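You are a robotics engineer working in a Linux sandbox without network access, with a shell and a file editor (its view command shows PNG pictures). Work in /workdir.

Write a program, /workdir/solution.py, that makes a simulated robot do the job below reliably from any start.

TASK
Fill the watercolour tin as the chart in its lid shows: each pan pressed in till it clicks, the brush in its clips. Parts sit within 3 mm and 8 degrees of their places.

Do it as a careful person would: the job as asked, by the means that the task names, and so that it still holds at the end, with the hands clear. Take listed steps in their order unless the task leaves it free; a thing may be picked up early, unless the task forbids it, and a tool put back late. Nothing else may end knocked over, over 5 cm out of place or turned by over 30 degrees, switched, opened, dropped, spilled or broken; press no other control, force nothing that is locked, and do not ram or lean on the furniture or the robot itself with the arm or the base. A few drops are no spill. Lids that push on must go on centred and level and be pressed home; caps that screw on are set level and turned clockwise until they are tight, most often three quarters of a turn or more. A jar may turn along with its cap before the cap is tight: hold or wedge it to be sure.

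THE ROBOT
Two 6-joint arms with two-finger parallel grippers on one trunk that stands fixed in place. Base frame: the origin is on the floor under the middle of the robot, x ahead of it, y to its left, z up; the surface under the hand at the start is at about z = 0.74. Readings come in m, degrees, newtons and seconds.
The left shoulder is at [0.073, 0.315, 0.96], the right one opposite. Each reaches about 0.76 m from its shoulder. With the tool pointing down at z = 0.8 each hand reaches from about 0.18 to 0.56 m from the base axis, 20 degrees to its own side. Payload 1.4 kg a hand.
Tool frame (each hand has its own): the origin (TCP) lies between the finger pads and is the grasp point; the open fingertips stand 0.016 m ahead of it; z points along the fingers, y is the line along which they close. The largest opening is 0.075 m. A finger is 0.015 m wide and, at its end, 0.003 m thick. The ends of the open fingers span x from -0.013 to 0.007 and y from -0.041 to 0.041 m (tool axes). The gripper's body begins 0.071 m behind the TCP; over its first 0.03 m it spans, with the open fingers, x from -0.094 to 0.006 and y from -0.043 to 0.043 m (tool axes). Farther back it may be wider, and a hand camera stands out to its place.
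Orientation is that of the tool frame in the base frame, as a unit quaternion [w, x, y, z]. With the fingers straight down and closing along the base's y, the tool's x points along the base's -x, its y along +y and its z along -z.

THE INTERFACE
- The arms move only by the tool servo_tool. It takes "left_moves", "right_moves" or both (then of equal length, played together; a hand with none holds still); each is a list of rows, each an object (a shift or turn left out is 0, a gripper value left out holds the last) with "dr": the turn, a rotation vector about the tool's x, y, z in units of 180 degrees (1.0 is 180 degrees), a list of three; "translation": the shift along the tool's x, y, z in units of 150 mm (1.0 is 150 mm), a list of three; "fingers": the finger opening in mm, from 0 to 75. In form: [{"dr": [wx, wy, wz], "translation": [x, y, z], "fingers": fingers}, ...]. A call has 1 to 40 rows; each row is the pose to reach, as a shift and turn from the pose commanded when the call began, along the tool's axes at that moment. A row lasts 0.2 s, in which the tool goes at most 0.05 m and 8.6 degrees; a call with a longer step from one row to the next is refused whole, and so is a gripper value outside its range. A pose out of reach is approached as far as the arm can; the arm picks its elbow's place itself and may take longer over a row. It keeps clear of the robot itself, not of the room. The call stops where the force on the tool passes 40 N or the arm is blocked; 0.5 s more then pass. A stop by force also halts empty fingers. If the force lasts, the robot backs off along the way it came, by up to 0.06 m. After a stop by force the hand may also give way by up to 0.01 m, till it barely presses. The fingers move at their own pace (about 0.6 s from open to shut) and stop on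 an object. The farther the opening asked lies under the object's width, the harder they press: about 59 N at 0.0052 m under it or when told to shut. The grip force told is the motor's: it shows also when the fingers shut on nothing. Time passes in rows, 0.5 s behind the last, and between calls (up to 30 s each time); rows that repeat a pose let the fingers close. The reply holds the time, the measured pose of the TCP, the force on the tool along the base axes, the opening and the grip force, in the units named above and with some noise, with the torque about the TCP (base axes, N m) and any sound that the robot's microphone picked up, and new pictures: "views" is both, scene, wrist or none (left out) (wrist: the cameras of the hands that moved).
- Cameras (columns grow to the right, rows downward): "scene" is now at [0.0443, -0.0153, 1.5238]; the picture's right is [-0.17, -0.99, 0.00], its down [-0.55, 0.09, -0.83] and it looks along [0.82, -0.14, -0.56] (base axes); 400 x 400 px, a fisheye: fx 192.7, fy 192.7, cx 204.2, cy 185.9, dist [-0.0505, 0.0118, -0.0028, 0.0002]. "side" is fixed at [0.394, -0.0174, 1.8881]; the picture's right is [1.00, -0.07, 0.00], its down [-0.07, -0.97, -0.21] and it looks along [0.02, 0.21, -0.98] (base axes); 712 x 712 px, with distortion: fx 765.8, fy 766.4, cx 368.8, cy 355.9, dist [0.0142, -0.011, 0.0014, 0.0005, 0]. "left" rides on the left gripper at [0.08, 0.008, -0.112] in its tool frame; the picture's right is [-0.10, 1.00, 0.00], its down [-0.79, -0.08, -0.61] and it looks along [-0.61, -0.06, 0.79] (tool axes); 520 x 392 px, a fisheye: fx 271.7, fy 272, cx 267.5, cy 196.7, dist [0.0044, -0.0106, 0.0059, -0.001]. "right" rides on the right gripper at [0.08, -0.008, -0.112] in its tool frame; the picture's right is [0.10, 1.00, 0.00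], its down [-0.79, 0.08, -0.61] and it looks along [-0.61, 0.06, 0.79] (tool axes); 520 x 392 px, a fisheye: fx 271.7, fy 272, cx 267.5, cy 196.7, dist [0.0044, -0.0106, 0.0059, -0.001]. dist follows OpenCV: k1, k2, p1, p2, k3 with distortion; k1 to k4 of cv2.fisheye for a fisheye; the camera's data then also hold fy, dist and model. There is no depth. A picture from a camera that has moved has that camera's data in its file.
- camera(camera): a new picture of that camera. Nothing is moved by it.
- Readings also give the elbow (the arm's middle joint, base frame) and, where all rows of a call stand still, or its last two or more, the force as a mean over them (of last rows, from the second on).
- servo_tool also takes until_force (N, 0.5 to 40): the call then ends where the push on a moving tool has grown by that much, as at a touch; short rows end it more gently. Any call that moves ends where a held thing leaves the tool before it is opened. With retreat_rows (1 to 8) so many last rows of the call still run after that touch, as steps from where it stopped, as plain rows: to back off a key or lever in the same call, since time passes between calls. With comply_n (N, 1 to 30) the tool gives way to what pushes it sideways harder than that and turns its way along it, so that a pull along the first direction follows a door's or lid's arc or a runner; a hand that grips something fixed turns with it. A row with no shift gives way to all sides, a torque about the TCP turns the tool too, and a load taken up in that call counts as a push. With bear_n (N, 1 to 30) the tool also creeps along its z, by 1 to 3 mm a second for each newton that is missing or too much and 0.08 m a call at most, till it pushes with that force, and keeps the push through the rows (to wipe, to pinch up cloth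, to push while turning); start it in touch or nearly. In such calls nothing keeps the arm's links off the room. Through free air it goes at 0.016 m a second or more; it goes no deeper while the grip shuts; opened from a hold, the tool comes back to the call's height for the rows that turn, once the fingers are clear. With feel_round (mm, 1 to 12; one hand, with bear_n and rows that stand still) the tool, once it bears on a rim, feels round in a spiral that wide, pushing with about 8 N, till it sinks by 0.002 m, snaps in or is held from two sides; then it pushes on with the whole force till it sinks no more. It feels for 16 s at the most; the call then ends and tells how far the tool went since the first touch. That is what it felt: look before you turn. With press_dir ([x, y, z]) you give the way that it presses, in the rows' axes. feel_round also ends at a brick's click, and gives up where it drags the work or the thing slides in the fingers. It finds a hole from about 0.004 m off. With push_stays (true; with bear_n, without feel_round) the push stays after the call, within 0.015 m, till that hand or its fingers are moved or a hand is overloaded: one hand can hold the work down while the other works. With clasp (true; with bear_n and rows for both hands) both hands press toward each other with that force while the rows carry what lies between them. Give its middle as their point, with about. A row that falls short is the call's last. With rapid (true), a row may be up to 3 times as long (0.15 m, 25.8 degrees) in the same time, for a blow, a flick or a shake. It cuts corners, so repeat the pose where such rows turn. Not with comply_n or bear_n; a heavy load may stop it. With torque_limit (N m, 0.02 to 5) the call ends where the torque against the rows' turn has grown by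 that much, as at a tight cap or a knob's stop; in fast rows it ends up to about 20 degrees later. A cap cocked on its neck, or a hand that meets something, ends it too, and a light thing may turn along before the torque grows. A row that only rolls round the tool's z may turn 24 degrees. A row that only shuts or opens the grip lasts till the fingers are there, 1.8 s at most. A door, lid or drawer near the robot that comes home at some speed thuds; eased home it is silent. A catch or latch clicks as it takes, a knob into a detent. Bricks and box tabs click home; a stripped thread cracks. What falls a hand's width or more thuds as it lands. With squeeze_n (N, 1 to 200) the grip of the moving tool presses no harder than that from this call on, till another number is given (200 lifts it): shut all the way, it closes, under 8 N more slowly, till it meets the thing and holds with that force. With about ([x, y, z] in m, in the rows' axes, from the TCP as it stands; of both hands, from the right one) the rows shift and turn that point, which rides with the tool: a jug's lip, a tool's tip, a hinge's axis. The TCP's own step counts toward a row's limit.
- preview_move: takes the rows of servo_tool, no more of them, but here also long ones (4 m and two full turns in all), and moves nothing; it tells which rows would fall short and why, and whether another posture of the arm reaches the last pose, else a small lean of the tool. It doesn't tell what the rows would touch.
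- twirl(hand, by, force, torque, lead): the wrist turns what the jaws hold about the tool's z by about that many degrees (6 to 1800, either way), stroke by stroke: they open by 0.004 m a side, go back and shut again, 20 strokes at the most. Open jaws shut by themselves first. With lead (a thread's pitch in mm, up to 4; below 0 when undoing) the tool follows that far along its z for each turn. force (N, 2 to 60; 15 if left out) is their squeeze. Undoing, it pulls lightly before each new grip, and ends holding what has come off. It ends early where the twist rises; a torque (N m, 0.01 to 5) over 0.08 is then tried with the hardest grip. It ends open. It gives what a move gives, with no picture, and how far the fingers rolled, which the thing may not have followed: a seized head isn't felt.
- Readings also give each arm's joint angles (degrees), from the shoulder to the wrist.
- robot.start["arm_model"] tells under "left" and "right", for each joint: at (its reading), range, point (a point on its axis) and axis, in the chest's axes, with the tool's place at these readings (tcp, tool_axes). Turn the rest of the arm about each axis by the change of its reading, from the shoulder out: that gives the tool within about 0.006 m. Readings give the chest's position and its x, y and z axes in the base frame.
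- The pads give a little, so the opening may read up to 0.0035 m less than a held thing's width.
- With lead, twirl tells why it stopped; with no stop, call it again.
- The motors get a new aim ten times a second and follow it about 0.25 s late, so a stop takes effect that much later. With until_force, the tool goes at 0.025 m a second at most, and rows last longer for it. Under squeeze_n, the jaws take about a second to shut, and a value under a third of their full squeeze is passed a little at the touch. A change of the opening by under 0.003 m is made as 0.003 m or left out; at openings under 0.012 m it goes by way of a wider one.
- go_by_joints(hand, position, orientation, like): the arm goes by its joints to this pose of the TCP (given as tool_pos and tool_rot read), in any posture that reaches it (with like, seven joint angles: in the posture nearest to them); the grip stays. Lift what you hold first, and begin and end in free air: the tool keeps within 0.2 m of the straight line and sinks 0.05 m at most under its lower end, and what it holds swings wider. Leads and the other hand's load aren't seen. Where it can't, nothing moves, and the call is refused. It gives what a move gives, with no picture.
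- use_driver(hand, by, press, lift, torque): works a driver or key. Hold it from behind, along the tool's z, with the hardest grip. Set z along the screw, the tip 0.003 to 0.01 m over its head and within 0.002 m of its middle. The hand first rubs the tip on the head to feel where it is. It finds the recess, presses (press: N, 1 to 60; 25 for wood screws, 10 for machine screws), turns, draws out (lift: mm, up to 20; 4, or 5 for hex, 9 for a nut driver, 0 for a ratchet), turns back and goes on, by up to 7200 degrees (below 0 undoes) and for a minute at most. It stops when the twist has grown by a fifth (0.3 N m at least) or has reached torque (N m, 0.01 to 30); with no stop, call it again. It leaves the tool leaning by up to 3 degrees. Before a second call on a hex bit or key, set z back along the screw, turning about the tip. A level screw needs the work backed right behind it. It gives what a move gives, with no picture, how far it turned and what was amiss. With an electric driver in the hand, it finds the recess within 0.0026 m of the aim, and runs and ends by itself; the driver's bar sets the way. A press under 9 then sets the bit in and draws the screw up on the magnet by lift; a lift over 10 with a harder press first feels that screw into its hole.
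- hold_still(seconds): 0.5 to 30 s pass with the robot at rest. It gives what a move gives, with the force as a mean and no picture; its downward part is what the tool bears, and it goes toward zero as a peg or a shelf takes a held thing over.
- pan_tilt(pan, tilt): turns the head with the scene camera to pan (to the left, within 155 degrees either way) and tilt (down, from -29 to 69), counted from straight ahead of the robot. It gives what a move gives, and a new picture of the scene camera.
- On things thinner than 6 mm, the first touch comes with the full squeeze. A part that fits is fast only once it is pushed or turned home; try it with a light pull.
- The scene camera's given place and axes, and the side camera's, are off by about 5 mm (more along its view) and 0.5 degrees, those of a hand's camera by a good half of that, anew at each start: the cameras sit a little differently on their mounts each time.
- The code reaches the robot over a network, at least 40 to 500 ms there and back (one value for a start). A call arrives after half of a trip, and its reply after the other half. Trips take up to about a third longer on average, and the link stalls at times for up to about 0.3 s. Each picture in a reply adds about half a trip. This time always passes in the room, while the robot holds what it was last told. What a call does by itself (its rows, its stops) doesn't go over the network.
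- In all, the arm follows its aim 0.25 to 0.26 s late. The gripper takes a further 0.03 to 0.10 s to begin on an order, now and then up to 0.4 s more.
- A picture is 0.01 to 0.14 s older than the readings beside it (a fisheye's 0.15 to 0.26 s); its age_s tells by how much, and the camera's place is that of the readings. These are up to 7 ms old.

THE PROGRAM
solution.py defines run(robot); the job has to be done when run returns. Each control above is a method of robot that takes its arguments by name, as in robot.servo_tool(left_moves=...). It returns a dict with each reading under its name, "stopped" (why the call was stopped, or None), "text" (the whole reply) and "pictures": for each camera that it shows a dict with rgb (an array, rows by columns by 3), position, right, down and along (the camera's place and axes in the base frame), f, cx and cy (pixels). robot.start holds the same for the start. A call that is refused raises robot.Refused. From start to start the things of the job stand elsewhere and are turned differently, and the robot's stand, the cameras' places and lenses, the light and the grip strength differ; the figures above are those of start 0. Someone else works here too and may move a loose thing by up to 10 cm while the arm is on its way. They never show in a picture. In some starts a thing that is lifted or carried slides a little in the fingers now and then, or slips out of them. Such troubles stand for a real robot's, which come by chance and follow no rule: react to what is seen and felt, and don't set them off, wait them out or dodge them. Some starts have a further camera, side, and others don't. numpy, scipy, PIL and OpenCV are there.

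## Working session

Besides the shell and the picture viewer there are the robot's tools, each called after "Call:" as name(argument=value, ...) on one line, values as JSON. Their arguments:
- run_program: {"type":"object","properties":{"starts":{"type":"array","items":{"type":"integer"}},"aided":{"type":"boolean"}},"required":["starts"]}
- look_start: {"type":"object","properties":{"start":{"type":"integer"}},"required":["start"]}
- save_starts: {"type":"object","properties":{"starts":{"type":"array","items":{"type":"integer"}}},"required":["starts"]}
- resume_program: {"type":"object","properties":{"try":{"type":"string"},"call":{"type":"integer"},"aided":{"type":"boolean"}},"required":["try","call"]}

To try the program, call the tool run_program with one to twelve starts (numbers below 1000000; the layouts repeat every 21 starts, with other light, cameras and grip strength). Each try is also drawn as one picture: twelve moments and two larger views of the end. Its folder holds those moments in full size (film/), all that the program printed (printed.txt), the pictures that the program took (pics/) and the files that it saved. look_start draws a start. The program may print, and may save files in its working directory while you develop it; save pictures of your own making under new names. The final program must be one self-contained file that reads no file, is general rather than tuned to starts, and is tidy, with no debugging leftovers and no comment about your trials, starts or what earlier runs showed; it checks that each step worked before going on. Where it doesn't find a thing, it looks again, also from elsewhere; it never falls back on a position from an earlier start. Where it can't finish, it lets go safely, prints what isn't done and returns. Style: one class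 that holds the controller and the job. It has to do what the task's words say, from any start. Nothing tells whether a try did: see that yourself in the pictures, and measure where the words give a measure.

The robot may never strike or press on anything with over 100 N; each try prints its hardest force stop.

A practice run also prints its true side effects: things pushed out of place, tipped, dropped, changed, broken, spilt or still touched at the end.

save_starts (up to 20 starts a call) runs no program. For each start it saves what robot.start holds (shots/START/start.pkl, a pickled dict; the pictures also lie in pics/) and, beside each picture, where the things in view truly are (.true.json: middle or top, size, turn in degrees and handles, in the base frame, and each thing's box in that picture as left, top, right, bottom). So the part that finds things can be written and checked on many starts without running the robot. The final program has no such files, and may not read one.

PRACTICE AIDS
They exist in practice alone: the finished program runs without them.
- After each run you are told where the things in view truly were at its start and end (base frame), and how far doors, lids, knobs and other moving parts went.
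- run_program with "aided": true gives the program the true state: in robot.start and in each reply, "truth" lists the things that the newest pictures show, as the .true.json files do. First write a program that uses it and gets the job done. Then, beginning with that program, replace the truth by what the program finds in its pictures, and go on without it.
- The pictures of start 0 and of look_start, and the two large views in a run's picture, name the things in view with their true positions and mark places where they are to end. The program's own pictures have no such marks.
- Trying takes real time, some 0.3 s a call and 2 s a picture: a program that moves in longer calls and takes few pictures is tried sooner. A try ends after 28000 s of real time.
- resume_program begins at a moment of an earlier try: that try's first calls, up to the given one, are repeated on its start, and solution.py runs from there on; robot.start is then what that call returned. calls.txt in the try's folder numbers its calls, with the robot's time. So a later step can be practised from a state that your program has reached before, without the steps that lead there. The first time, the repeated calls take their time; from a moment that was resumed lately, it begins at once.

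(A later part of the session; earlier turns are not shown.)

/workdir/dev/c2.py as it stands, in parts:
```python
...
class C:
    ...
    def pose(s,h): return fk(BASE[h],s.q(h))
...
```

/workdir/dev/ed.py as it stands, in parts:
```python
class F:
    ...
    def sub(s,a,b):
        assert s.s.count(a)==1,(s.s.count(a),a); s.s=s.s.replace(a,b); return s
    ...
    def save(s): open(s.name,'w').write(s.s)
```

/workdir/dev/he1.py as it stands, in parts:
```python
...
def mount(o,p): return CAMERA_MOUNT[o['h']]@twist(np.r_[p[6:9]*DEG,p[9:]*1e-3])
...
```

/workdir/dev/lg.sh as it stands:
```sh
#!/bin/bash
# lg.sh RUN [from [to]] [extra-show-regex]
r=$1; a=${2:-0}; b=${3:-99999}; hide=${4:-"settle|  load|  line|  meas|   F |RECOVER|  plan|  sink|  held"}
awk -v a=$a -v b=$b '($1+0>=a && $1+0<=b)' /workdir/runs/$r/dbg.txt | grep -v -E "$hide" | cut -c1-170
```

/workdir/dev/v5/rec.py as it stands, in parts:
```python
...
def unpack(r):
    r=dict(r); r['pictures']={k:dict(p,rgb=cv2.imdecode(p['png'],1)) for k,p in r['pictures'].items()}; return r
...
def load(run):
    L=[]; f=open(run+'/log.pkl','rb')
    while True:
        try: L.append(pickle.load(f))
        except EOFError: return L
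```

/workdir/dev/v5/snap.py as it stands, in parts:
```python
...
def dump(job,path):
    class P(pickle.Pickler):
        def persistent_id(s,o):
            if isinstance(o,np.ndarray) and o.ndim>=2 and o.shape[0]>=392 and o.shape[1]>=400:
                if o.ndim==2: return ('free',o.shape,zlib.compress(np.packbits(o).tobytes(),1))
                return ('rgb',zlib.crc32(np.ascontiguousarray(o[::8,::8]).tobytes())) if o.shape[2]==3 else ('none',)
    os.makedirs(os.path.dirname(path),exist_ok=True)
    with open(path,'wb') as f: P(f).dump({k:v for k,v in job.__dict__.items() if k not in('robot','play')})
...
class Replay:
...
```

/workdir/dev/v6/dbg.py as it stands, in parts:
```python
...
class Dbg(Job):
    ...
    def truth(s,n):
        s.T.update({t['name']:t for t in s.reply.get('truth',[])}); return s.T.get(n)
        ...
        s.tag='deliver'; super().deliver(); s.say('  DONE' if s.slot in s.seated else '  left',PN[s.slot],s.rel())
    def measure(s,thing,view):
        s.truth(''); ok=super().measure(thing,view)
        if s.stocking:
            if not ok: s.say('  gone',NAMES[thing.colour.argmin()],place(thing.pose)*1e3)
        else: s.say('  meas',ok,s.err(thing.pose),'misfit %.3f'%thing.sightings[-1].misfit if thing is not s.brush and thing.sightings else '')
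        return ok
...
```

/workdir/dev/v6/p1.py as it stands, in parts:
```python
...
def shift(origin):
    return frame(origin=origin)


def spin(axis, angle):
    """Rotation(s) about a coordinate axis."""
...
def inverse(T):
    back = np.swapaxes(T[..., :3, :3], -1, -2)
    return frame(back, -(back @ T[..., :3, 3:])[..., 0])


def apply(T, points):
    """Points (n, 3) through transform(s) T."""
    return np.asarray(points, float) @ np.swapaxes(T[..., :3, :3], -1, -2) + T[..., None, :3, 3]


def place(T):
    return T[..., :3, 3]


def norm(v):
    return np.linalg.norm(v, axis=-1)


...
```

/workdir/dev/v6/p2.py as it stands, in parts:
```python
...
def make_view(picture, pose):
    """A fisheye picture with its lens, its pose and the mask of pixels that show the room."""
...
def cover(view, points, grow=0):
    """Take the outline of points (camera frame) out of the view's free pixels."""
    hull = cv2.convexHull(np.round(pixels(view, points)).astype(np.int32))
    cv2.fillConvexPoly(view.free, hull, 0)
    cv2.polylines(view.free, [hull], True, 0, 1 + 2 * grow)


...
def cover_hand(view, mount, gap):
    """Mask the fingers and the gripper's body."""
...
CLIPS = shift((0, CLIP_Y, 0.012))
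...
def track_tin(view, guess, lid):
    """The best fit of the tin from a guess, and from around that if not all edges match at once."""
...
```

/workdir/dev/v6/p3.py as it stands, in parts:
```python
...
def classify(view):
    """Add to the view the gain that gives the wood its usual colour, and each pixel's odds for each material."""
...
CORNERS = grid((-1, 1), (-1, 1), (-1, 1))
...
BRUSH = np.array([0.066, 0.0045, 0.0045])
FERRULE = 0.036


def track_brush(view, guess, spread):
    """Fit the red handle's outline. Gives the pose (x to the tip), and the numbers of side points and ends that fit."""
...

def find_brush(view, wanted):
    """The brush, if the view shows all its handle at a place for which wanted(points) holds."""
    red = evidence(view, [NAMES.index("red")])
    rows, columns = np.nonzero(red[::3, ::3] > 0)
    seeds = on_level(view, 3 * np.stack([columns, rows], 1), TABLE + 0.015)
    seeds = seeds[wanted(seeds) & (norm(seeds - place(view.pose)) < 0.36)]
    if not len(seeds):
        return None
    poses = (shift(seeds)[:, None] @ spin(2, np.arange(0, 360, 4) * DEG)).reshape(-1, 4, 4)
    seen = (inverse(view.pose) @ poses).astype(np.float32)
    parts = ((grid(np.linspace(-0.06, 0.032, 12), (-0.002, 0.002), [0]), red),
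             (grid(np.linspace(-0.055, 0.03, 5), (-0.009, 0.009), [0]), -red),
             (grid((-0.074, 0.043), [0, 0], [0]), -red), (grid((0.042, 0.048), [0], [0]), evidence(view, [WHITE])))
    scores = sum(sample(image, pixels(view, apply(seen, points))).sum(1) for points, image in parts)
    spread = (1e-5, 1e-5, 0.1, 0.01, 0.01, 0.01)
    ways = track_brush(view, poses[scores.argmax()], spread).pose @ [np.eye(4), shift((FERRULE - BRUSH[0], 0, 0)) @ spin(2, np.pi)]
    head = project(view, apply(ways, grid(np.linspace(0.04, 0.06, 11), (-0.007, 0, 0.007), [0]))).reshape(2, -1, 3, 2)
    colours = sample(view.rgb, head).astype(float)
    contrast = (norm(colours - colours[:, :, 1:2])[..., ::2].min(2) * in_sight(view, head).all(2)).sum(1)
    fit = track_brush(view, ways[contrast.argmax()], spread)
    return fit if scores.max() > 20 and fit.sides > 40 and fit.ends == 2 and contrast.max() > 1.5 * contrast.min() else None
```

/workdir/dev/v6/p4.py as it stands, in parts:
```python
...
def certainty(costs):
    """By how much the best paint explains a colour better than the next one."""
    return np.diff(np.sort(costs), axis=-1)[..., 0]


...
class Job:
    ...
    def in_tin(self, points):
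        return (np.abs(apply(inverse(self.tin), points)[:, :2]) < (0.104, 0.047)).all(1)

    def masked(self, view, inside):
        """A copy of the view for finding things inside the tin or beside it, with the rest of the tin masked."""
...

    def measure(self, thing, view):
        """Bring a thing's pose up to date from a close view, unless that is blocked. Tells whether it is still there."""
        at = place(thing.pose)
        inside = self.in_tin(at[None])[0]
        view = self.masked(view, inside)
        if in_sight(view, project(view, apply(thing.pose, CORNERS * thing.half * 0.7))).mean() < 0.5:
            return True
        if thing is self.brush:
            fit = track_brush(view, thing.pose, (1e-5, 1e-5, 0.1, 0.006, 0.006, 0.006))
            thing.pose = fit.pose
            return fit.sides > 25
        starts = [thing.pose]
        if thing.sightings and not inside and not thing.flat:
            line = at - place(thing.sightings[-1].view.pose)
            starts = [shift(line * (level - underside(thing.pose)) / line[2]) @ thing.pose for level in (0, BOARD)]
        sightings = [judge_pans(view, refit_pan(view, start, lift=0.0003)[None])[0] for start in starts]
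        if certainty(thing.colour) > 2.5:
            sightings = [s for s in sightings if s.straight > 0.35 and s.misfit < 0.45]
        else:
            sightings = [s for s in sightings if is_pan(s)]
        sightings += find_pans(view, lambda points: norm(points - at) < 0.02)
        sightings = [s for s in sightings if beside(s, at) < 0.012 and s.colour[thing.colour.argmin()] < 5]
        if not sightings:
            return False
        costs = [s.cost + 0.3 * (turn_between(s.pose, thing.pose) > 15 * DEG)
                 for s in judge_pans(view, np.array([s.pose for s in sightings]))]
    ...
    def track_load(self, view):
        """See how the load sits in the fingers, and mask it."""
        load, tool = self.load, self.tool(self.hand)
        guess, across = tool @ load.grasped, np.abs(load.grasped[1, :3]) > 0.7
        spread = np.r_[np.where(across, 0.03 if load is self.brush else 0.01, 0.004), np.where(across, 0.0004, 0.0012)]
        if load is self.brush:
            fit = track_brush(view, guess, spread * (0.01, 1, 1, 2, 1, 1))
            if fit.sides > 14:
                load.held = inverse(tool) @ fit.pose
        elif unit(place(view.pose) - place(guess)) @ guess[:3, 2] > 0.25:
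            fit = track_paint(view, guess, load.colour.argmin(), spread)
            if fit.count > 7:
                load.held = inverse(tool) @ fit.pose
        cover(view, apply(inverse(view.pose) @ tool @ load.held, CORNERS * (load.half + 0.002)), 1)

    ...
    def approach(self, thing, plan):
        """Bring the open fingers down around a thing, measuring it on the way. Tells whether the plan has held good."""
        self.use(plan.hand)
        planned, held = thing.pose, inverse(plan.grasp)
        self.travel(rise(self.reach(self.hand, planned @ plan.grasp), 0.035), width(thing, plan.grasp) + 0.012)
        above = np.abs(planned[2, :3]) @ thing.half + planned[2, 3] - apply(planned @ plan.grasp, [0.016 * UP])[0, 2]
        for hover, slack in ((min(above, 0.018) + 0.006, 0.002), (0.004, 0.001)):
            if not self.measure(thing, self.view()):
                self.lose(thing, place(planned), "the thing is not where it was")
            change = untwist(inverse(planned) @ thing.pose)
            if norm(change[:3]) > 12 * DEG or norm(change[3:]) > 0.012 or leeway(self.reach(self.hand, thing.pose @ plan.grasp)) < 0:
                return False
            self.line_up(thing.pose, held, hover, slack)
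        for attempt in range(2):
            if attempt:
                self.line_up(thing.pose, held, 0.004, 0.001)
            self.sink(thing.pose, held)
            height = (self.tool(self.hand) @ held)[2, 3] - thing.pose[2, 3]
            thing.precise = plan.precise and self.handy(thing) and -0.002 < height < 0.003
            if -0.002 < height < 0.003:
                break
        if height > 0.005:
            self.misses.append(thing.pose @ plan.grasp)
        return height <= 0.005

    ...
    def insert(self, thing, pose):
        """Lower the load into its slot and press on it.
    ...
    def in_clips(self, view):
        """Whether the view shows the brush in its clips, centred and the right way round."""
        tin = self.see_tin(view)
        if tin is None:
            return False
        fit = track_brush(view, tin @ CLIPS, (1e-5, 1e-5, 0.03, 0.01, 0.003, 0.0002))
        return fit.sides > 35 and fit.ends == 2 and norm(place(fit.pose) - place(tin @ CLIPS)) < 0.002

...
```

```bash
cd /workdir; H="settle|  load|  line|  meas True|   F |RECOVER|  plan|  sink|  held|heard|left \[|right \[|  review|DONE"; for s in 20 18 19 12; do echo == $s; dev/lg.sh 032_start$s 0 9999 "$H" | awk '{ if ($2=="HANDLE") {h=$0} else {if (h!="") print h; h=""; print} }' | cut -c1-130; done; dev/lg.sh 032_start16 84 93 settle
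```

```text
== 20
 16   tin moved [ 6.2 -3.1  0. ]
 48 edge 0.690 tin [ 489.1  -63.5 -123.6] chart [0 1 2 3 4 5 6 7] 9.150419058981717 cpu 20
 48 pur3:24(546,-289) bro3:14(523,-342) pin3:21(570,-248) ora2:1(627,-288) yel2:12(618,167) red2:16(553,174) blu4:32(527,91) gre4:
 48 HANDLE gamboge pan t=136 err [ 2.3 -0.7  0.3] tilt 31/29
 63 A step failed: the fingers do not hold the thing
 65 HANDLE gamboge pan t=190 err [-20.9 362.5   1.5] tilt 114/23
 67   gone yellow [599.1 528.5 753.5]
 67 A step failed: the thing is not where it was, or has another colour
 69 HANDLE crimson pan t=201 err [ 2.4  0.8 -0.1] tilt 0/0
 71   stock [456.6 235.6 997.3] ['yel(624,167)', 'tur(575,101)']
150   left crimson pan true [-0.7 -0.6  1. ] yaw 1 tilt 0
150 HANDLE crimson pan t=442 err [-1.  -1.3  1. ] tilt 0/0
150   POKE true [-0.7 -0.6  1. ] yaw 1 tilt 0
168 HANDLE gamboge pan t=499 err [ 3.5  0.6 -2.9] tilt 22/23
194   left gamboge pan true [  92.2 -154.9   -5. ] yaw 2 tilt 0
221 HANDLE cadmium pan t=656 err [3.3 0.8 1.7] tilt 36/46
254   stock [ 344.7 -232.8  999.7] ['ora(386,-290)']
254   left cadmium pan true [300.1  29.   -5. ] yaw 63 tilt 0
352 HANDLE cobalt pan t=1022 err [0.6 0.3 0.1] tilt 0/0
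378   left cobalt pan true [   3.6 -154.    -5. ] yaw -57 tilt 0
409 HANDLE viridian pan t=1192 err [ 2.1 -0.4 -0.2] tilt 0/0
431   left viridian pan true [  21.6 -129.3   -5. ] yaw -87 tilt 0
466 HANDLE lampblack pan t=1356 err [-2.4  2.1 -0. ] tilt 1/0
475   meas False err [-51.5 -52.5  -0. ] tilt 1/0 misfit 0.054
475 A step failed: the thing is not where it was
479   stock [365.2 -29.4 970.5] ['bla(520,151)']
479 HANDLE lampblack pan t=1396 err [ 5.2  7.8 -7.7] tilt 0/0
500   left lampblack pan true [ -19.1 -127.1   -5. ] yaw -27 tilt 0
530 HANDLE travel brush t=1548 err [-0.3  0.2  1.9] tilt 0/3
562   clips 50 2 [ 5.9 -0.3 -0. ] true [ 5.7 -0.9  0. ] yaw 0 tilt 23
562   left travel brush true [ 5.7 -0.9  0. ] yaw 0 tilt 23
562 HANDLE travel brush t=1639 err [ 0.   0.9 -0.4] tilt 0/23
564   clips 50 2 [ 5.6 -0.3  0. ] true [ 5.7 -0.9  0. ] yaw 0 tilt 23
584 A step failed: stopped in row 8 (right hand): the held thing left the tool; the commanded pose is now the measured one
586 A step failed: the fingers do not hold the thing
590   stock [ 271.1 -263.2  999.4] []
590 HANDLE travel brush t=1710 err [-1.8 -0.2 -1.2] tilt 0/124
592   clips 12 2 [ 6.3  3.3 -0. ] true [258.2 -16.9  -8. ] yaw 62 tilt 124
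620   clips 50 2 [ 2.2 -0.1  0. ] true [ 3.  -0.3  0. ] yaw 0 tilt 127
620   left travel brush true [ 3.  -0.3  0. ] yaw 0 tilt 127
620 HANDLE travel brush t=1793 err [-0.2  1.6 -0. ] tilt 0/127
624   clips 50 2 [2.4 0.  0. ] true [ 3.  -0.3  0. ] yaw 0 tilt 127
672   clips 48 2 [ 0.3  0.1 -0. ] true [-0.6 -0.2  0. ] yaw 0 tilt 132
673 The tin is filled.
673 t=1967 cpu 122
== 18
 16   tin moved [-4.9 -1.6  0. ]
 48 edge 0.693 tin [476.7 -26.4 168. ] chart [0 1 2 3 4 5 6 7] 19.20417175949905 cpu 21
 48 pur4:31(526,-221) bro3:13(621,-259) pin3:21(570,-199) ora3:15(522,-290) gre3:6(626,121) bla4:28(597,271) tur2:15(577,149) yel3
 48 HANDLE gamboge pan t=116 err [ 2.4 -2.1 -3.7] tilt 16/0
 52   meas False err [-63.9  31.4  -3.1] tilt 24/0 misfit 0.040
 52 A step failed: the thing is not where it was
 54 HANDLE gamboge pan t=132 err [-92.4 386.5   0.3] tilt 59/0
 56   gone brown [443.6 551.5 754.3]
 56 A step failed: the thing is not where it was, or has another colour
 58 HANDLE crimson pan t=142 err [ 0.2  2.9 -0.3] tilt 0/0
 60   stock [553.5 122.1 996.6] ['yel(536,165)']
 95 HANDLE gamboge pan t=244 err [ 0.4  0.2 -0.3] tilt 0/0
132   left gamboge pan true [ 217.7 -112.5   -5. ] yaw 43 tilt 0
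171 HANDLE cadmium pan t=442 err [ 4.4  2.3 -7.9] tilt 0/0
174   stock [ 462.5 -349.4 1000.4] ['pur(524,-223)']
233 HANDLE umber pan t=586 err [-0.9  1.7 -0.5] tilt 24/24
254   no tin False
261   no tin False
261   left umber pan true [-31.1 279.2  -5. ] yaw -46 tilt 0
324 HANDLE viridian pan t=816 err [1.6 0.9 0.2] tilt 35/37
346   left viridian pan true [ 47.5 176.3  -5. ] yaw -16 tilt 0
376 HANDLE lampblack pan t=943 err [ 0.7  1.1 -0.1] tilt 0/0
450   left lampblack pan true [ 4.2 -0.   2. ] yaw -1 tilt 17
450 HANDLE lampblack pan t=1123 err [ 2.3 -0.9  0. ] tilt 0/17
450   POKE true [ 4.2 -0.   2. ] yaw -1 tilt 17
469   left lampblack pan true [ 4.2 -0.   2. ] yaw -1 tilt 16
469 HANDLE lampblack pan t=1164 err [ 2.3 -1.   0. ] tilt 0/16
493   left lampblack pan true [  65.4 -114.2   -5. ] yaw -17 tilt 0
523 HANDLE travel brush t=1287 err [ 0.2  0.5 -0.5] tilt 0/5
555   clips 46 2 [ 0.2 -0.1  0. ] true [0.2 0.4 0. ] yaw 0 tilt 21
556 The tin is filled.
556 t=1366 cpu 95
== 19
 16   tin moved [-7.9  5.3  0. ]
 48 edge 0.705 tin [ 471.4  -22.1 -149.3] chart [0 1 2 3 4 5 6 7] 8.810964987921565 cpu 25
 48 ora4:16(627,-218) pur3:23(606,-310) bro4:23(513,-151) pin3:21(569,-202) yel4:32(532,138) red3:24(571,210) bla4:26(569,287) tur
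113 HANDLE cobalt pan t=275 err [-0.3 -0.5  0.6] tilt 24/24
141   left cobalt pan true [  33.1 -121.    -5. ] yaw -63 tilt 0
171 HANDLE cadmium pan t=412 err [ 1.6 -1.  -1. ] tilt 23/21
176   meas False err [-31.5 -34.8   3.9] tilt 22/0 misfit 0.054
176 A step failed: the thing is not where it was
178 HANDLE mauve pan t=428 err [ 1.  -1.   0.1] tilt 0/0
180   stock [ 461.  -304.   976.1] ['ora(659,-185)']
188 A step failed: the fingers do not hold the thing
190 HANDLE cadmium pan t=457 err [ 1.4 -2.5  0. ] tilt 0/0
213   no tin False
213   left cadmium pan true [285.3 178.6  -5. ] yaw 28 tilt 0
339 HANDLE lampblack pan t=804 err [ 0.2  0.2 -0.1] tilt 0/0
367   left lampblack pan true [ -31.6 -123.3   -5. ] yaw -61 tilt 0
367 HANDLE lampblack pan t=878 err [-2.9 -0.2 -0.3] tilt 0/0
398   stock [295.   -4.  991.1] []
400   stock [379.  -30.6 971.9] []
402   stock [ 300.6 -132.6 1002.8] []
404   no tin False
404   stock [ 421.1   21.3 1003.1] []
406   stock [291.5 116.1 997.5] []
408   stock [ 401.  -133.3  990.2] ['pur(608,-308)']
408 HANDLE mauve pan t=974 err [ 1.  -2.1  0.4] tilt 0/0
429   no tin False
436   no tin False
436   left mauve pan true [208.  195.1  -5. ] yaw -1 tilt 0
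469 HANDLE travel brush t=1123 err [-1.5 -0.   3.3] tilt 0/12
503   clips 48 2 [ 2.3 -0.2  0. ] true [ 1.7 -0.2  0. ] yaw 0 tilt 21
503   left travel brush true [ 1.7 -0.2  0. ] yaw 0 tilt 21
503 HANDLE travel brush t=1204 err [-1.  -1.   1.8] tilt 0/21
505   clips 49 2 [ 2.3 -0.3  0. ] true [ 1.7 -0.2  0. ] yaw 0 tilt 21
537   clips 48 2 [-2.2 -0.2  0. ] true [-1.9 -0.4  0. ] yaw 0 tilt 19
537   left travel brush true [-1.9 -0.4  0. ] yaw 0 tilt 19
537 HANDLE travel brush t=1275 err [-0.6  0.   1.5] tilt 0/19
539   clips 48 2 [-2.2 -0.2  0. ] true [-1.9 -0.4  0. ] yaw 0 tilt 19
565 A step failed: stopped in row 5 (right hand): the held thing left the tool; the commanded pose is now the measured one
567 A step failed: the fingers do not hold the thing
571   stock [ 299.2 -131.7 1005.4] []
571 HANDLE travel brush t=1344 err [-1.5 -2.3  2.5] tilt 0/23
575   clips 48 2 [-0.3 -0.  -0. ] true [-0.5 -0.   0. ] yaw 0 tilt 23
576 The tin is filled.
576 t=1364 cpu 96
== 12
 16   tin moved [-7.2 -3.   0. ]
 48 edge 0.594 tin [409.2 -72.4 -28.2] chart [0 1 2 3 4 5 6 7] 34.67733581704417 cpu 24
 48 ora4:19(458,-216) pur4:32(491,-315) pin4:28(465,-253) bro3:14(415,-253) yel4:31(390,146) red4:32(448,226) blu4:32(386,79) gre4
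166 HANDLE mauve pan t=406 err [0.6 0.8 0. ] tilt 0/0
229   left mauve pan true [-2.2 -0.8  2. ] yaw 0 tilt 14
229 HANDLE mauve pan t=551 err [1.4 0.  0. ] tilt 0/14
229   POKE true [-2.2 -0.8  2. ] yaw 0 tilt 14
247   left mauve pan true [-2.2 -0.8  2. ] yaw 0 tilt 14
247 HANDLE mauve pan t=590 err [ 1.2 -0.   0. ] tilt 0/14
268   left mauve pan true [ -49.5 -129.    -5. ] yaw 88 tilt 0
337 HANDLE viridian pan t=813 err [-1.   2.1 -0.1] tilt 0/0
381   left viridian pan true [-2.3 -0.1  3. ] yaw 0 tilt 10
381 HANDLE viridian pan t=912 err [ 2.3 -2.4 -1. ] tilt 0/10
381   POKE true [-2.3 -0.1  3. ] yaw 0 tilt 10
394 HANDLE lampblack pan t=940 err [-0.9  1.7  0.5] tilt 40/37
415   left lampblack pan true [-239.8  -11.2   -5. ] yaw -62 tilt 0
442 HANDLE travel brush t=1068 err [-0.9 -0.6 -0.5] tilt 0/2
472   clips 50 2 [-1.5 -0.5 -0. ] true [-1.9 -0.5  0. ] yaw 0 tilt 24
473 The tin is filled.
473 t=1136 cpu 72
 84   DONE gamboge pan true [ 0.4 -0.   0. ] yaw 0 tilt 0
 84 HANDLE crimson pan t=220 err [0.4 0.8 0.4] tilt 90/90
 87   plan left stop 20.9 pitch 28 w 30 up 0.00 [-41.  26.  38. -83. -21. -47.]
 89   meas True err [2.1 0.8 0.5] tilt 90/90 misfit 0.066
 90   line 13 n1 [-1.3  1.2] z 13.9 [0.  0.8 0. ]
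 91   meas False err [2.1 0.8 0.5] tilt 90/90 misfit 0.066
 91 A step failed: the thing is not where it was
 91 RECOVER
 93 HANDLE cobalt pan t=245 err [-0.7  0.5 -0.2] tilt 0/0
```

```bash
cd /workdir; dev/lg.sh 032_start20 540 562 "settle"; dev/lg.sh 032_start20 600 620 "settle"; dev/lg.sh 032_start19 485 503 "settle"; dev/lg.sh 032_start19 520 537 "settle";  dev/lg.sh 032_start6 500 521 "settle"
```

```text
540   held [ 2.5  0.  15.9] gap 0.0066 True
540   plan right final 2.9 pitch 16 w 9 up 1.00 [ 31.  52. -14. -52.   7.  26.]
543   load [ 2.5  0.  15.9] turn [0. 0. 0.] true [ 5.5 -2.  11.4] tilt 11/16
543   plan right final 2.9 pitch 16 w 9 up 1.00 [ 32.  53. -14. -52.   7.  26.]
545   load [ 2.5  0.  15.9] turn [0. 0. 0.] true [ 4.8 -0.9 11.2] tilt 1/21
547   line 16 n2 [1.1 0.6] z 17.2 [ 0.2  1.6 -0.1]
548   load [ 2.5  0.  15.9] turn [0. 0. 0.] true [ 5.7 -1.3 11.3] tilt 2/20
551   line 8 n3 [ 0.8 -0.1] z 9.0 [-0.2  1.5 -0.1]
552   load [ 2.5  0.  15.9] turn [0. 0. 0.] true [ 5.1 -0.1 11.1] tilt 2/21
553   line 8 n1 [0.6 0.2] z 8.8 [-0.1  1.4 -0.1]
555   sink n2 [-2.2 -0.8 -1.4] true [ 5.7 -0.9  3. ] yaw 0 tilt 22
556    F [-1.8, -1.3, 6.4] press 0.7629 true [ 5.7 -0.9  1. ] yaw 0 tilt 23
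557    F [-2.0, -1.6, 12.2] press 0.7621 true [ 6.6 -0.3  0. ] yaw 0 tilt 24
558    F [0.3, -0.2, 3.3] press 0.7636 true [ 5.7 -0.9  0. ] yaw 0 tilt 24
562   clips 50 2 [ 5.9 -0.3 -0. ] true [ 5.7 -0.9  0. ] yaw 0 tilt 23
562   review err [ 0.   0.9 -0.4] tilt 0/23 False
562   left travel brush true [ 5.7 -0.9  0. ] yaw 0 tilt 23
562 HANDLE travel brush t=1639 err [ 0.   0.9 -0.4] tilt 0/23
602   load [-0.5 -0.  15.6] turn [0. 0. 0.] true [ 1.5 -1.4 15.8] tilt 5/125
602   plan right final 3.0 pitch 10 w 9 up 1.00 [ 32.  58. -25. -41.   4.  25.]
604   load [-0.5 -0.  15.6] turn [0. 0. 0.] true [ 0.8 -1.3 15.1] tilt 0/128
605   line 16 n1 [-0.1 -1.4] z 14.9 [ 0.3  0.5 -0. ]
606   load [-0.5 -0.  15.6] turn [0. 0. 0.] true [ 0.9 -1.  15.8] tilt 1/128
609   line 8 n3 [-0.5 -0.4] z 7.7 [0.5 0.5 0.1]
610   load [-0.5 -0.  15.6] turn [0. 0. 0.] true [ 0.8 -2.  15.2] tilt 1/128
611   line 8 n1 [ 0.2 -0.6] z 7.5 [0.3 0.7 0. ]
613   sink n2 [-1.1 -0.8  1.5] true [ 2.1 -0.8  2. ] yaw 0 tilt 129
614    F [-3.4, -2.8, 8.6] press 0.7662 true [ 3.  -0.3  0. ] yaw 0 tilt 129
615    F [-0.4, -0.9, 13.5] press 0.7658 true [ 3.  -0.3  0. ] yaw 0 tilt 129
616    F [1.1, 1.5, 3.6] press 0.7676 true [ 3.  -0.3  0. ] yaw 0 tilt 129
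620   clips 50 2 [ 2.2 -0.1  0. ] true [ 3.  -0.3  0. ] yaw 0 tilt 127
620   review err [-0.2  1.6 -0. ] tilt 0/127 False
620   left travel brush true [ 3.  -0.3  0. ] yaw 0 tilt 127
620 HANDLE travel brush t=1793 err [-0.2  1.6 -0. ] tilt 0/127
485   load [ 0.8  0.  15.7] turn [0. 0. 0.] true [ 1.4 -1.1 16.2] tilt 0/18
486   line 16 n1 [0.1 0.6] z 18.5 [-0.9  1.3  0.2]
487   load [ 0.8  0.  15.7] turn [0. 0. 0.] true [ 2.3 -1.1 16.5] tilt 2/19
490   line 8 n3 [-0.6  0.3] z 9.3 [-1.2  0.7  0.4]
491   load [ 0.8  0.  15.7] turn [0. 0. 0.] true [ 2.  -0.9 16.6] tilt 1/20
493   line 8 n2 [ 0.1 -0.2] z 8.8 [-0.5  0.8  0.1]
496   sink n3 [-0.9 -0.7  1.7] true [2.2 0.7 2. ] yaw 0 tilt 20
497    F [-1.9, -1.7, 8.7] press 0.7666 true [ 2.6 -0.7  0. ] yaw 0 tilt 20
498    F [-1.6, -1.8, 12.2] press 0.7655 true [ 2.6 -0.7  0. ] yaw 0 tilt 21
499    F [0.3, 0.0, 3.6] press 0.7687 true [ 2.6 -0.7  0. ] yaw 0 tilt 21
503   clips 48 2 [ 2.3 -0.2  0. ] true [ 1.7 -0.2  0. ] yaw 0 tilt 21
503   review err [-1.  -1.   1.8] tilt 0/21 False
503   left travel brush true [ 1.7 -0.2  0. ] yaw 0 tilt 21
503 HANDLE travel brush t=1204 err [-1.  -1.   1.8] tilt 0/21
520   line 16 n1 [-0.8 -1.2] z 14.7 [-0.   0.6  0.1]
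521   load [ 3.6  0.  16.3] turn [0. 0. 0.] true [ 3.3 -1.2 18.7] tilt 1/19
522   line 8 n1 [ 0.1 -0.2] z 9.1 [0.1 0.9 0.1]
523   load [ 4.3 -0.4 16.1] turn [-0.   0.7 -0.1] true [ 2.5 -1.7 18.8] tilt 0/19
525   line 8 n2 [0.3 0.2] z 9.1 [-0.1  0.4  0.3]
530   sink n5 [-0.   0.4  2.8] true [-1.9 -0.4  1. ] yaw 1 tilt 19
531    F [-2.5, -2.2, 9.6] press 0.7696 true [-1.9 -0.4  0. ] yaw 1 tilt 19
532    F [-1.4, -1.6, 13.6] press 0.7682 true [-1.9 -0.4  0. ] yaw 1 tilt 19
533    F [2.4, 1.9, 3.7] press 0.7718 true [-1.9 -0.4  0. ] yaw 1 tilt 19
537   clips 48 2 [-2.2 -0.2  0. ] true [-1.9 -0.4  0. ] yaw 0 tilt 19
537   review err [-0.6  0.   1.5] tilt 0/19 False
537   left travel brush true [-1.9 -0.4  0. ] yaw 0 tilt 19
537 HANDLE travel brush t=1275 err [-0.6  0.   1.5] tilt 0/19
501   load [ 5.   0.  13.8] turn [-0.  1. -0.] true [ 4.2 -0.2 17.3] tilt 22/24
501   plan left final 5.3 pitch 21 w 9 up 1.00 [-32.  35.  19. -77.   7.  23.]
503   load [ 5.2 -0.  13.4] turn [-0.   1.3 -0.1] true [ 4.4  0.9 15.9] tilt 1/12
504   line 16 n1 [-0.7  0.9] z 15.0 [ 0.3 -0.6  0.2]
505   load [ 5.1 -0.1 13.6] turn [-0.   1.1 -0.1] true [ 4.2  0.  15.6] tilt 1/13
507   line 8 n2 [-0.1 -0.7] z 9.0 [ 0.1 -1.  -0.1]
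508   load [ 5.  -0.1 13.7] turn [-0.   1.1 -0.1] true [ 4.8 -0.2 16.4] tilt 1/13
509   line 8 n1 [0.  0.5] z 9.1 [ 0.5 -0.9  0.2]
514   sink n5 [-0.4 -0.4  1.5] true [0.6 0.6 0. ] yaw 0 tilt 14
515    F [-1.6, 1.4, 10.3] press 0.7693 true [ 0.8 -0.4  0. ] yaw 0 tilt 14
516    F [-1.1, 0.5, 15.6] press 0.7683 true [ 1.8 -0.2  0. ] yaw 0 tilt 15
517    F [-2.2, 1.0, 5.6] press 0.7715 true [ 1.8 -0.2  0. ] yaw 0 tilt 15
521   clips 48 2 [ 1.9 -0.6  0. ] true [ 1.8 -0.2  0. ] yaw 0 tilt 15
521   review err [-1.4  0.6  0.1] tilt 0/15 False
521   left travel brush true [ 1.8 -0.2  0. ] yaw 0 tilt 15
521 HANDLE travel brush t=1343 err [-1.4  0.6  0.1] tilt 0/15
```

```bash
cd /workdir; for r in runs/032_start* runs/030_start*; do [ -f $r/dbg.txt ] && awk -v r=$r '/HANDLE/{b=($0~/brush/)} b&&/HANDLE|meas|clips|held \[/{sub(/^ *[0-9]+ +/,""); sub(/tilt.*/,""); sub(/HANDLE travel brush t=[0-9]+/,"\n  H"); sub(/gap.*/,""); printf "%s|",$0} b&&/  load/{l=$0} b&&/F .*press/&&l{sub(/^ *[0-9]+ +/,"",l); sub(/turn[^]]*]/,"",l); sub(/tilt.*/,"",l); printf "%s|",l; l=""} END{print " ",r}' $r/dbg.txt; done | sed 's/  */ /g; s/meas True err/m/g' | cut -c1-230
```

```text
 H err [-0.9 -0.6 -0.5] |m [-0.6 -1. -0.9] |m [-0.4 -0.7 -0.4] |held [ 0.7 -0. 15.5] |load [ 0.2 -0.1 14.2] true [-0.6 0.1 16. ] |clips 50 2 [-1.5 -0.5 -0. ] true [-1.9 -0.5 0. ] yaw 0 | runs/032_start12

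 H err [-0.2 -0.6 -1.7] |m [-1.3 -0.6 -1.8] |m [-1.5 0.1 -0.9] |held [ 1. 0. 15.1] |load [ 1. 0. 15.1] true [ 1.8 -0.7 13.9] |clips 50 2 [ 1.4 -0.3 -0. ] true [ 1. -0.1 0. ] yaw 0 | runs/032_start14

 H err [-5.9 7.7 1.2] |m [-0.7 -1.6 0.1] |meas False err [-2.2 -1.6 -0.5] |
 H err [ 1.6 -2.8 -1.6] |m [-0.5 -1.2 0.3] |m [-0.4 -1.7 -0.7] |held [ 4.8 0. 14.3] |load [ 5.6 -0.1 12.1] true [ 6.2 0.4 12.5] |clips 49 2 [-0.1 -2.2 -0. ] true [-0.3 -0.1 0. ] yaw 0 |
 H err [-29. -8.9 1.7] |clips 50 2 [-0. -1.8 -0. ] true [-0.3 -0.1 0. ] yaw 0 | runs/032_start16

 H err [ 0.4 -1.3 0.9] |m [-0.7 -0.8 -1.7] |m [-0.4 -1.5 -1. ] |held [ 0.7 0. 14.1] |load [ 0.6 -0.1 12.9] true [ 1. -0.7 14.6] |clips 48 2 [-1.3 -0.6 -0. ] true [-1.7 -0.8 0. ] yaw 0 | runs/032_start17

 H err [ 0.2 0.5 -0.5] |m [ 0. 1. -0.7] |m [ 0.1 1.1 -0.3] |held [ 3.4 0. 16.3] |load [ 3.4 0. 16.3] true [ 3.3 -0.8 16.8] |clips 46 2 [ 0.2 -0.1 0. ] true [0.2 0.4 0. ] yaw 0 | runs/032_start18

 H err [-1.5 -0. 3.3] |m [-1. -0.5 1. ] |m [-0.9 0. 1.5] |held [ 0.8 0. 15.7] |load [ 0.8 0. 15.7] true [ 2. -0.9 16.6] |clips 48 2 [ 2.3 -0.2 0. ] true [ 1.7 -0.2 0. ] yaw 0 |
 H err [-1. -1. 1.8] |clips 49 2 [ 2.3 -0.3 0. ] true [ 1.7 -0.2 0. ] yaw 0 |m [-2.2 -0.3 1.8] |m [-2.2 -0.1 2.3] |held [ 3.6 0. 16.3] |load [ 4.3 -0.4 16.1] true [ 2.5 -1.7 18.8] |clips 48 2 [-2.2 -0.2 0. ] true [-1.9 -0.4 0. ] y
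 H err [-0.6 0. 1.5] |clips 48 2 [-2.2 -0.2 0. ] true [-1.9 -0.4 0. ] yaw 0 |m [-1.6 0.4 2.1] |m [-1.6 0.4 2.2] |held [ 1.4 0. 16.7] |load [ 1.4 0. 16.7] true [ 0.5 -0.2 20. ] |A step failed: stopped in row 5 (right hand): the hel
 H err [-1.5 -2.3 2.5] |clips 48 2 [-0.3 -0. -0. ] true [-0.5 -0. 0. ] yaw 0 | runs/032_start19

 H err [-0.3 0.2 1.9] |m [-1. 1.1 -1.4] |m [-1.3 3.3 -3.3] |held [ 2.5 0. 15.9] |load [ 2.5 0. 15.9] true [ 5.1 -0.1 11.1] |clips 50 2 [ 5.9 -0.3 -0. ] true [ 5.7 -0.9 0. ] yaw 0 |
 H err [ 0. 0.9 -0.4] |clips 50 2 [ 5.6 -0.3 0. ] true [ 5.7 -0.9 0. ] yaw 0 |m [-0.6 -0. 0.6] |m [-0.3 -0.3 1.2] |held [ 2.6 -0. 17.8] |A step failed: stopped in row 8 (right hand): the held thing left the tool; the commanded pos
 H err [-1.8 -0.2 -1.2] |clips 12 2 [ 6.3 3.3 -0. ] true [258.2 -16.9 -8. ] yaw 62 |m [-0.6 -0.8 -0.7] |m [-0.1 -1.4 -0.6] |held [-0.5 -0. 15.6] |load [-0.5 -0. 15.6] true [ 0.8 -2. 15.2] |clips 50 2 [ 2.2 -0.1 0. ] true [ 3. -0.3
 H err [-0.2 1.6 -0. ] |clips 50 2 [2.4 0. 0. ] true [ 3. -0.3 0. ] yaw 0 |m [-0.8 -1. -0.6] |m [ 0.2 -1.1 1.3] |held [ 1.2 0. 13.9] |load [ 1.1 0.1 13.6] true [ 2. -0.5 14.8] |clips 48 2 [ 0.3 0.1 -0. ] true [-0.6 -0.2 0. ] yaw 0

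 H err [-0.7 -0.3 0.8] |m [ 0. -1.8 0.7] |m [ 0.7 -1.5 0.1] |held [ 4.4 -0. 15.7] |load [ 5. -0.1 13.7] true [ 4.8 -0.2 16.4] |clips 48 2 [ 1.9 -0.6 0. ] true [ 1.8 -0.2 0. ] yaw 0 |
 H err [-1.4 0.6 0.1] |clips 48 2 [ 1.9 -0.8 0. ] true [ 1.8 -0.2 0. ] yaw 0 |m [-3.2 1. 1.6] |m [-3.1 1. 1.9] |held [-2.1 0. 15. ] |clips 26 0 [ -0. -11.5 0. ] true [-141.8 182.8 -8. ] yaw 74 |
 H err [-0.9 0.5 0.6] |clips 27 0 [ -0.1 -11.5 0. ] true [-141.8 182.8 -8. ] yaw 74 |m [-2. 0.6 1.6] |m [-1.7 0.9 1.9] |held [ 0.5 0. 15.3] |load [ 0.6 0. 14.5] true [ 0.9 -0.4 16.5] |clips 49 2 [ 0.7 -0.9 0. ] true [ 0.8 -0.4 1. 

 H err [-0.7 0.4 1.4] |m [-0.7 -0.2 -1.1] |m [-0.3 0.1 -0.3] |held [ 0.5 -0. 15.6] |load [ 0.6 -0. 14.8] true [ 1.1 -0.7 15.5] |clips 49 2 [-0.2 -0.3 -0. ] true [-0.5 -0.7 0. ] yaw 0 | runs/032_start8

 H err [-0.2 0.8 -0.2] |m [ 0.3 0.3 -1. ] |m [ 1.1 -0.1 -0.5] |held [ 1. -0. 15.2] |load [ 2. -0. 14.4] true [ 3. -0.1 14.6] |clips 50 2 [ 0.2 -0.5 -0. ] true [-0.2 -0.1 0. ] yaw 0 | runs/032_start9
 runs/030_start23
 runs/030_start24

 H err [-2.3 1.2 -1.7] |m [-1. -0.5 -1.5] |m [-0.9 -0.6 -1.4] |held [-2.8 -0. 14.8] |
 H err [-0.6 -1.2 -4.3] |m [-1.2 -0.4 -2.6] |m [-0.8 -1. -2.6] |held [ 4.7 0. 15.6] |load [ 4.7 0. 14.2] true [ 5.7 -1.4 15. ] |clips 50 2 [ 1. -0.5 -0. ] true [-0.3 -0.3 0. ] yaw -1 | runs/030_start25

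 H err [-1.7 0.7 -1.3] |m [ 0. -0. -0.4] |m [ 0. 0.5 -0.4] |held [ 2.9 -0. 16.2] |load [ 2.9 -0. 16.2] true [ 2.7 -1.5 16.9] |clips 48 2 [ 0.3 -0.1 0. ] true [1.1 0. 0. ] yaw 0 | runs/030_start26

 H err [-0.4 -0.9 -0.4] |m [-0.5 -1.9 -0.2] |m [-0.2 -0.2 1. ] |held [ 0.4 -0. 14.6] |load [ 0.7 0. 13. ] true [-1.3 0.3 15.4] |clips 50 2 [ 1.1 -1.3 -0. ] true [0.5 0.5 0. ] yaw 0 | runs/030_start31

 H err [ 0.5 -0.2 -0.6] |m [ 0.5 -0.5 -0.6] |m [ 0.4 -0.5 -1. ] |held [ 2.3 -0. 15.5] |load [ 3.2 -0.2 13.8] true [ 2.9 -0.1 16. ] |clips 50 2 [ 0.7 -1.4 0. ] true [-0.1 -0.8 0. ] yaw 0 | runs/030_start32

 H err [-1.7 -1.5 0.5] |m [-1.7 -1.5 -0.4] |m [-1.7 -1.5 -0. ] |held [ 1.3 -0. 16.3] |load [ 2.2 -0. 15.2] true [ 1.2 0.6 16.8] |clips 50 2 [ 1.6 -0.5 0. ] true [-0.2 -0.4 0. ] yaw 0 | runs/030_start34

 H err [-0.7 -1.5 0.5] |m [-0.5 0.8 -0.3] |m [ 0.2 0.6 -0.9] |held [-3.2 -0. 14.1] |
 H err [-0.7 -0.7 -0.1] |meas False err [-1. -2. -0.1] |
 H err [-2.9 -0.5 -0. ] |meas False err [-1.3 -2. 0.5] |
 H err [-2.7 0.1 0.4] |m [-2.2 -3.5 -0.9] |m [-1.1 -2. -0.1] |held [ 1.9 0. 15.8] |load [ 1.9 0. 15.8] true [ 1.8 1. 15.7] |
 H err [ 1.3 -0.7 -1.4] |m [ 0.6 -1.1 -0.6] |m [ 0.6 -1.7 -0. ] |held [ 0.9 -0. 15.1] |load [ 0.9 -0. 15.1] true [ 1. 0.7 14.9] |
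 H err [ 1.4 -1.5 -0.9] |m [ 0.5 -0.3 0.2] |m [ 0.3 -1.7 0.3] |held [ 2.1 0. 15.4] |load [ 2.1 0. 15.4] true [ 3.2 -0.1 14.3] |
 H err [ 0.8 -1.4 -0.5] |clips 48 2 [-0.7 0.4 0. ] true [-1.1 -1. 0. ] yaw 0 | runs/030_start36
```

```bash
cd /workdir/dev; cat e13.py | head -30; cat > f2.py <<'E'
import sys,snap,dbg,p4,rec,time,pickle,glob
from p4 import *
out=[]
for run in sorted(glob.glob('/workdir/runs/03[02]_start*')):
    L=rec.load(run); j=dbg.Dbg(snap.Replay(run)); T={}; g=None
    for n,e in enumerate(L):
        T.update({t['name']:t for t in e[2].get('truth',[])}) if 'refused' not in e[2] else 0
        x=e[3]
        if not x or x['slot']!=8: continue
        if x['held'] is None: g=None; continue
        if g is None: g=x['held']
        if x['hand'] not in e[2].get('pictures',{}): continue
        j.reply=rec.unpack(e[2]); j.hand=h=x['hand']; j.aim=x['qc']; j.mount=x['mount']; st=x['state']
        j.state=st if len(st)==28 else np.r_[st[:24],0,st[24:]]
        if j.tool(h)[2,3]>.80 or not j.in_tin(place(j.tool(h))[None])[0]: continue
        view=make_view(j.reply['pictures'][h],j.tool(h)@j.mount[h]); cover_hand(view,j.mount[h],j.reply[h+'_finger_gap']); classify(view); del view.odds
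        v2=copy(view); v2.free=view.free.copy(); cover(v2,apply(inverse(j.mount[h])@x['held'],CORNERS*(BRUSH+.002)),1)
        f=track_tin(v2,j.tin,j.state[24]); w=T['watercolour tin']; TT=shift([*w['centre'][:2],TABLE])@spin(2,w['yaw']*DEG)
        if f.good: out.append((run[-11:],n,view,j.tool(h),g,f.pose,apply(inverse(TT),[T['travel brush']['centre']])[0]))
pickle.dump(out,open('/tmp/brushviews.pkl','wb')); print(len(out))
E
OPENBLAS_NUM_THREADS=1 python f2.py
cat > f3.py <<'E'
import pickle
from p4 import *
np.set_printoptions(precision=1,suppress=True,linewidth=200)
D=pickle.load(open('/tmp/brushviews.pkl','rb'))
for name,sp in (('none',None),('now',(4e-5,.03,.004,.0024,.0004,.0012)),('x3',(4e-5,.02,.004,.004,.0004,.0008)),('x4',(4e-5,.01,.004,.004,.0004,.0005))):
    E={True:[],False:[]}; S={True:[],False:[]}
    for run,n,view,tool,g,tin,true in D:
        P=tool@g
        if sp: f=track_brush(view,P,sp); P=f.pose; S[g[0,0]>0].append((f.sides,f.ends))
        E[g[0,0]>0].append((place(inverse(tin)@P)-true)*1e3)
    for k in E: print(name,'tip to camera' if k else 'tip away',len(E[k]),'mean',np.mean(E[k],0),'sd',np.std(E[k],0),'max',np.abs(E[k]).max(0),np.array(S[k]).T.tolist() if name=='x3' else '')
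E
OPENBLAS_NUM_THREADS=1 python f3.py
```

```text
from e5 import *
import p2,time
rows=[];t0=time.time()
for d in D:
    v=SimpleNamespace(**{**vars(d['view']),'pose':np.eye(4),'free':np.unpackbits(d['free'])[:392*520].reshape(392,520)})
    a=fit_tin(v,cv2.GaussianBlur(LINEAR[v.rgb.min(2)],(0,0),.7),d['prior']); b=track_tin(v,d['prior']); h=fit(d,k=(.33,1))
    ea,eb=error({**d,'tin':a.pose},h),error({**d,'tin':b.pose},h); rows.append((ea,eb,b.good))
    if norm(ea-eb)>1 or not b.good: print(d['run'][-2:],d['n'],d['slot'],'%d/%d %.0f'%(a.count,a.shown,a.score),ea,'%d/%d %.0f'%(b.count,b.shown,b.score),eb,b.good)
print(time.time()-t0); report('one',[r[0] for r in rows],('slot','run')); report('multi',[r[1] for r in rows],('slot','run'))
67
none tip to camera 31 mean [-0.2 -0.3  0.3] sd [1.2 0.7 2.1] max [3.5 1.6 5. ] 
none tip away 36 mean [ 0.6 -0.3  0. ] sd [0.4 0.5 1.3] max [1.5 1.7 3.6] 
now tip to camera 31 mean [ 0.3 -0.3  0.7] sd [1.2 0.8 2.1] max [2.9 1.7 4.2] 
now tip away 36 mean [-0.3 -0.3  1.1] sd [0.6 0.5 1.3] max [1.3 1.8 4.4] 
x3 tip to camera 31 mean [ 0.1 -0.3  0.5] sd [1.3 0.8 2.1] max [3.4 1.7 4.6] [[14, 14, 14, 14, 14, 14, 13, 12, 12, 14, 14, 14, 14, 14, 14, 14, 14, 14, 14, 14, 14, 14, 16, 14, 14, 14, 14, 14, 14, 12, 12], [1, 1, 1, 1, 1, 1, 1, 1, 1, 1, 1, 1, 2, 2, 2, 1, 1, 1, 2, 2, 2, 2, 2, 2, 2, 2, 1, 1, 1, 1, 1]]
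x3 tip away 36 mean [ 0.1 -0.3  0.7] sd [0.5 0.5 1.3] max [1.4 1.8 3.8] [[28, 28, 27, 28, 28, 28, 28, 28, 28, 28, 28, 28, 28, 28, 28, 28, 28, 28, 28, 28, 27, 27, 27, 26, 29, 29, 29, 28, 28, 28, 28, 28, 28, 28, 28, 28], [1, 1, 1, 1, 1, 1, 1, 1, 1, 1, 1, 1, 1, 1, 1, 1, 1, 1, 1, 1, 1, 1, 1, 1, 2, 2, 2, 2, 2, 2, 2, 2, 2, 1, 1, 1]]
x4 tip to camera 31 mean [-0.1 -0.3  0.4] sd [1.4 0.8 2.1] max [3.7 1.7 4.9] 
x4 tip away 36 mean [ 0.5 -0.3  0.3] sd [0.5 0.5 1.3] max [1.6 1.8 3.6] 
```

```bash
cd /workdir/dev; cat > /tmp/e.py <<'E'
import sys; sys.path.insert(0,'/workdir/dev')
from ed import F
F('p3.py').sub('''FERRULE = 0.036
''','''FERRULE = 0.036
# The heights at which the brush can lie: on the table, on a board or in the clips, and on its rests.
BRUSH_LEVELS = TABLE + np.array([0.0045, 0.0123, 0.022])
''').sub('''def find_brush(view, wanted):''','''def refit_brush(view, pose):
    """Fit the brush from a pose, at the nearest height at which it can lie."""
    line = place(pose) - place(view.pose)
    level = BRUSH_LEVELS[np.abs(BRUSH_LEVELS - pose[2, 3]).argmin()]
    return track_brush(view, shift(line * (level - pose[2, 3]) / line[2]) @ pose, (1e-5, 1e-5, 0.1, 0.006, 0.006, 0.001))


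def find_brush(view, wanted):''').sub('''    fit = track_brush(view, ways[contrast.argmax()], spread)
''','''    fit = refit_brush(view, track_brush(view, ways[contrast.argmax()], spread).pose)
''').save()
F('p4.py').sub('''            fit = track_brush(view, thing.pose, (1e-5, 1e-5, 0.1, 0.006, 0.006, 0.006))
            thing.pose = fit.pose
            return fit.sides > 25
''','''            fit = refit_brush(view, thing.pose)
            thing.pose = fit.pose
            return fit.sides > 18
''').sub('''spread * (0.01, 1, 1, 2, 1, 1))
            if fit.sides > 14:''','''spread * (0.01, 0.7, 1, 3, 1, 0.7))
            if fit.sides > 9:''').sub('''    def measure(self, thing, view):
        """Bring a thing's pose up to date from a close view, unless that is blocked. Tells whether it is still there."""''',
'''    def measure(self, thing, view, confirmed=False):
        """Bring a thing's pose up to date from a close view, unless that is blocked. Tells whether it is still there."""''').sub('''        if certainty(thing.colour) > 2.5:
            sightings = [s for''','''        if confirmed or certainty(thing.colour) > 2.5:
            sightings = [s for''').sub('''        for hover, slack in ((min(above, 0.018) + 0.006, 0.002), (0.004, 0.001)):
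            if not self.measure(thing, self.view()):''','''        for hover, slack, confirmed in ((min(above, 0.018) + 0.006, 0.002, False), (0.004, 0.001, True)):
            if not self.measure(thing, self.view(), confirmed):''').sub('''        return fit.sides > 35 and fit.ends == 2 and norm(place(fit.pose) - place(tin @ CLIPS)) < 0.002''',
'''        return fit.sides > 35 and fit.ends == 2 and np.abs(place(inverse(tin @ CLIPS) @ fit.pose)).max() < 0.0022''').save()
F('dbg.py').sub('''    def measure(s,thing,view):
        s.truth(''); ok=super().measure(thing,view)''','''    def measure(s,thing,view,*a):
        s.truth(''); ok=super().measure(thing,view,*a)''').save()
E
python /tmp/e.py; cat > f4.py <<'E'
import sys,snap,dbg,p4,rec,time,pickle,glob
from p4 import *
np.set_printoptions(precision=1,suppress=True,linewidth=200)
E=[]
for run in sorted(glob.glob('/workdir/runs/032_start*')):
    L=rec.load(run); j=dbg.Dbg(snap.Replay(run)); T={}
    for n,e in enumerate(L):
        T.update({t['name']:t for t in e[2].get('truth',[])}) if 'refused' not in e[2] else 0
        x=e[3]
        if not x or x['slot']!=8 or x['held'] is not None or x['hand'] not in e[2].get('pictures',{}) or x['tag']!='fetch': continue
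        j.reply=rec.unpack(e[2]); j.hand=h=x['hand']; j.aim=x['qc']; j.mount=x['mount']; j.state=x['state']
        view=make_view(j.reply['pictures'][h],j.tool(h)@j.mount[h]); cover_hand(view,j.mount[h],j.reply[h+'_finger_gap']); classify(view)
        b=T['travel brush']; P=shift(b['centre'])@spin(2,b['yaw']*DEG); v=j.masked(view,j.in_tin(place(P)[None])[0])
        f=track_brush(v,P,(1e-5,1e-5,.1,.006,.006,.006)); g=refit_brush(v,P); E.append(np.r_[place(inverse(P)@f.pose),place(inverse(P)@g.pose)]*1e3)
        if g.sides<28: print(run[-8:],n,f.sides,g.sides,E[-1])
print(len(E),np.sqrt(np.mean(np.square(E),0)),np.abs(E).max(0))
E
OPENBLAS_NUM_THREADS=1 python f4.py
```

```text
_start16 605 21 16 [ 4.3  2.5 -4.8  1.   3.   0.6]
36 [1.5 1.  1.5 1.1 1.  0.9] [4.3 2.5 4.8 3.2 3.  1.6]
```

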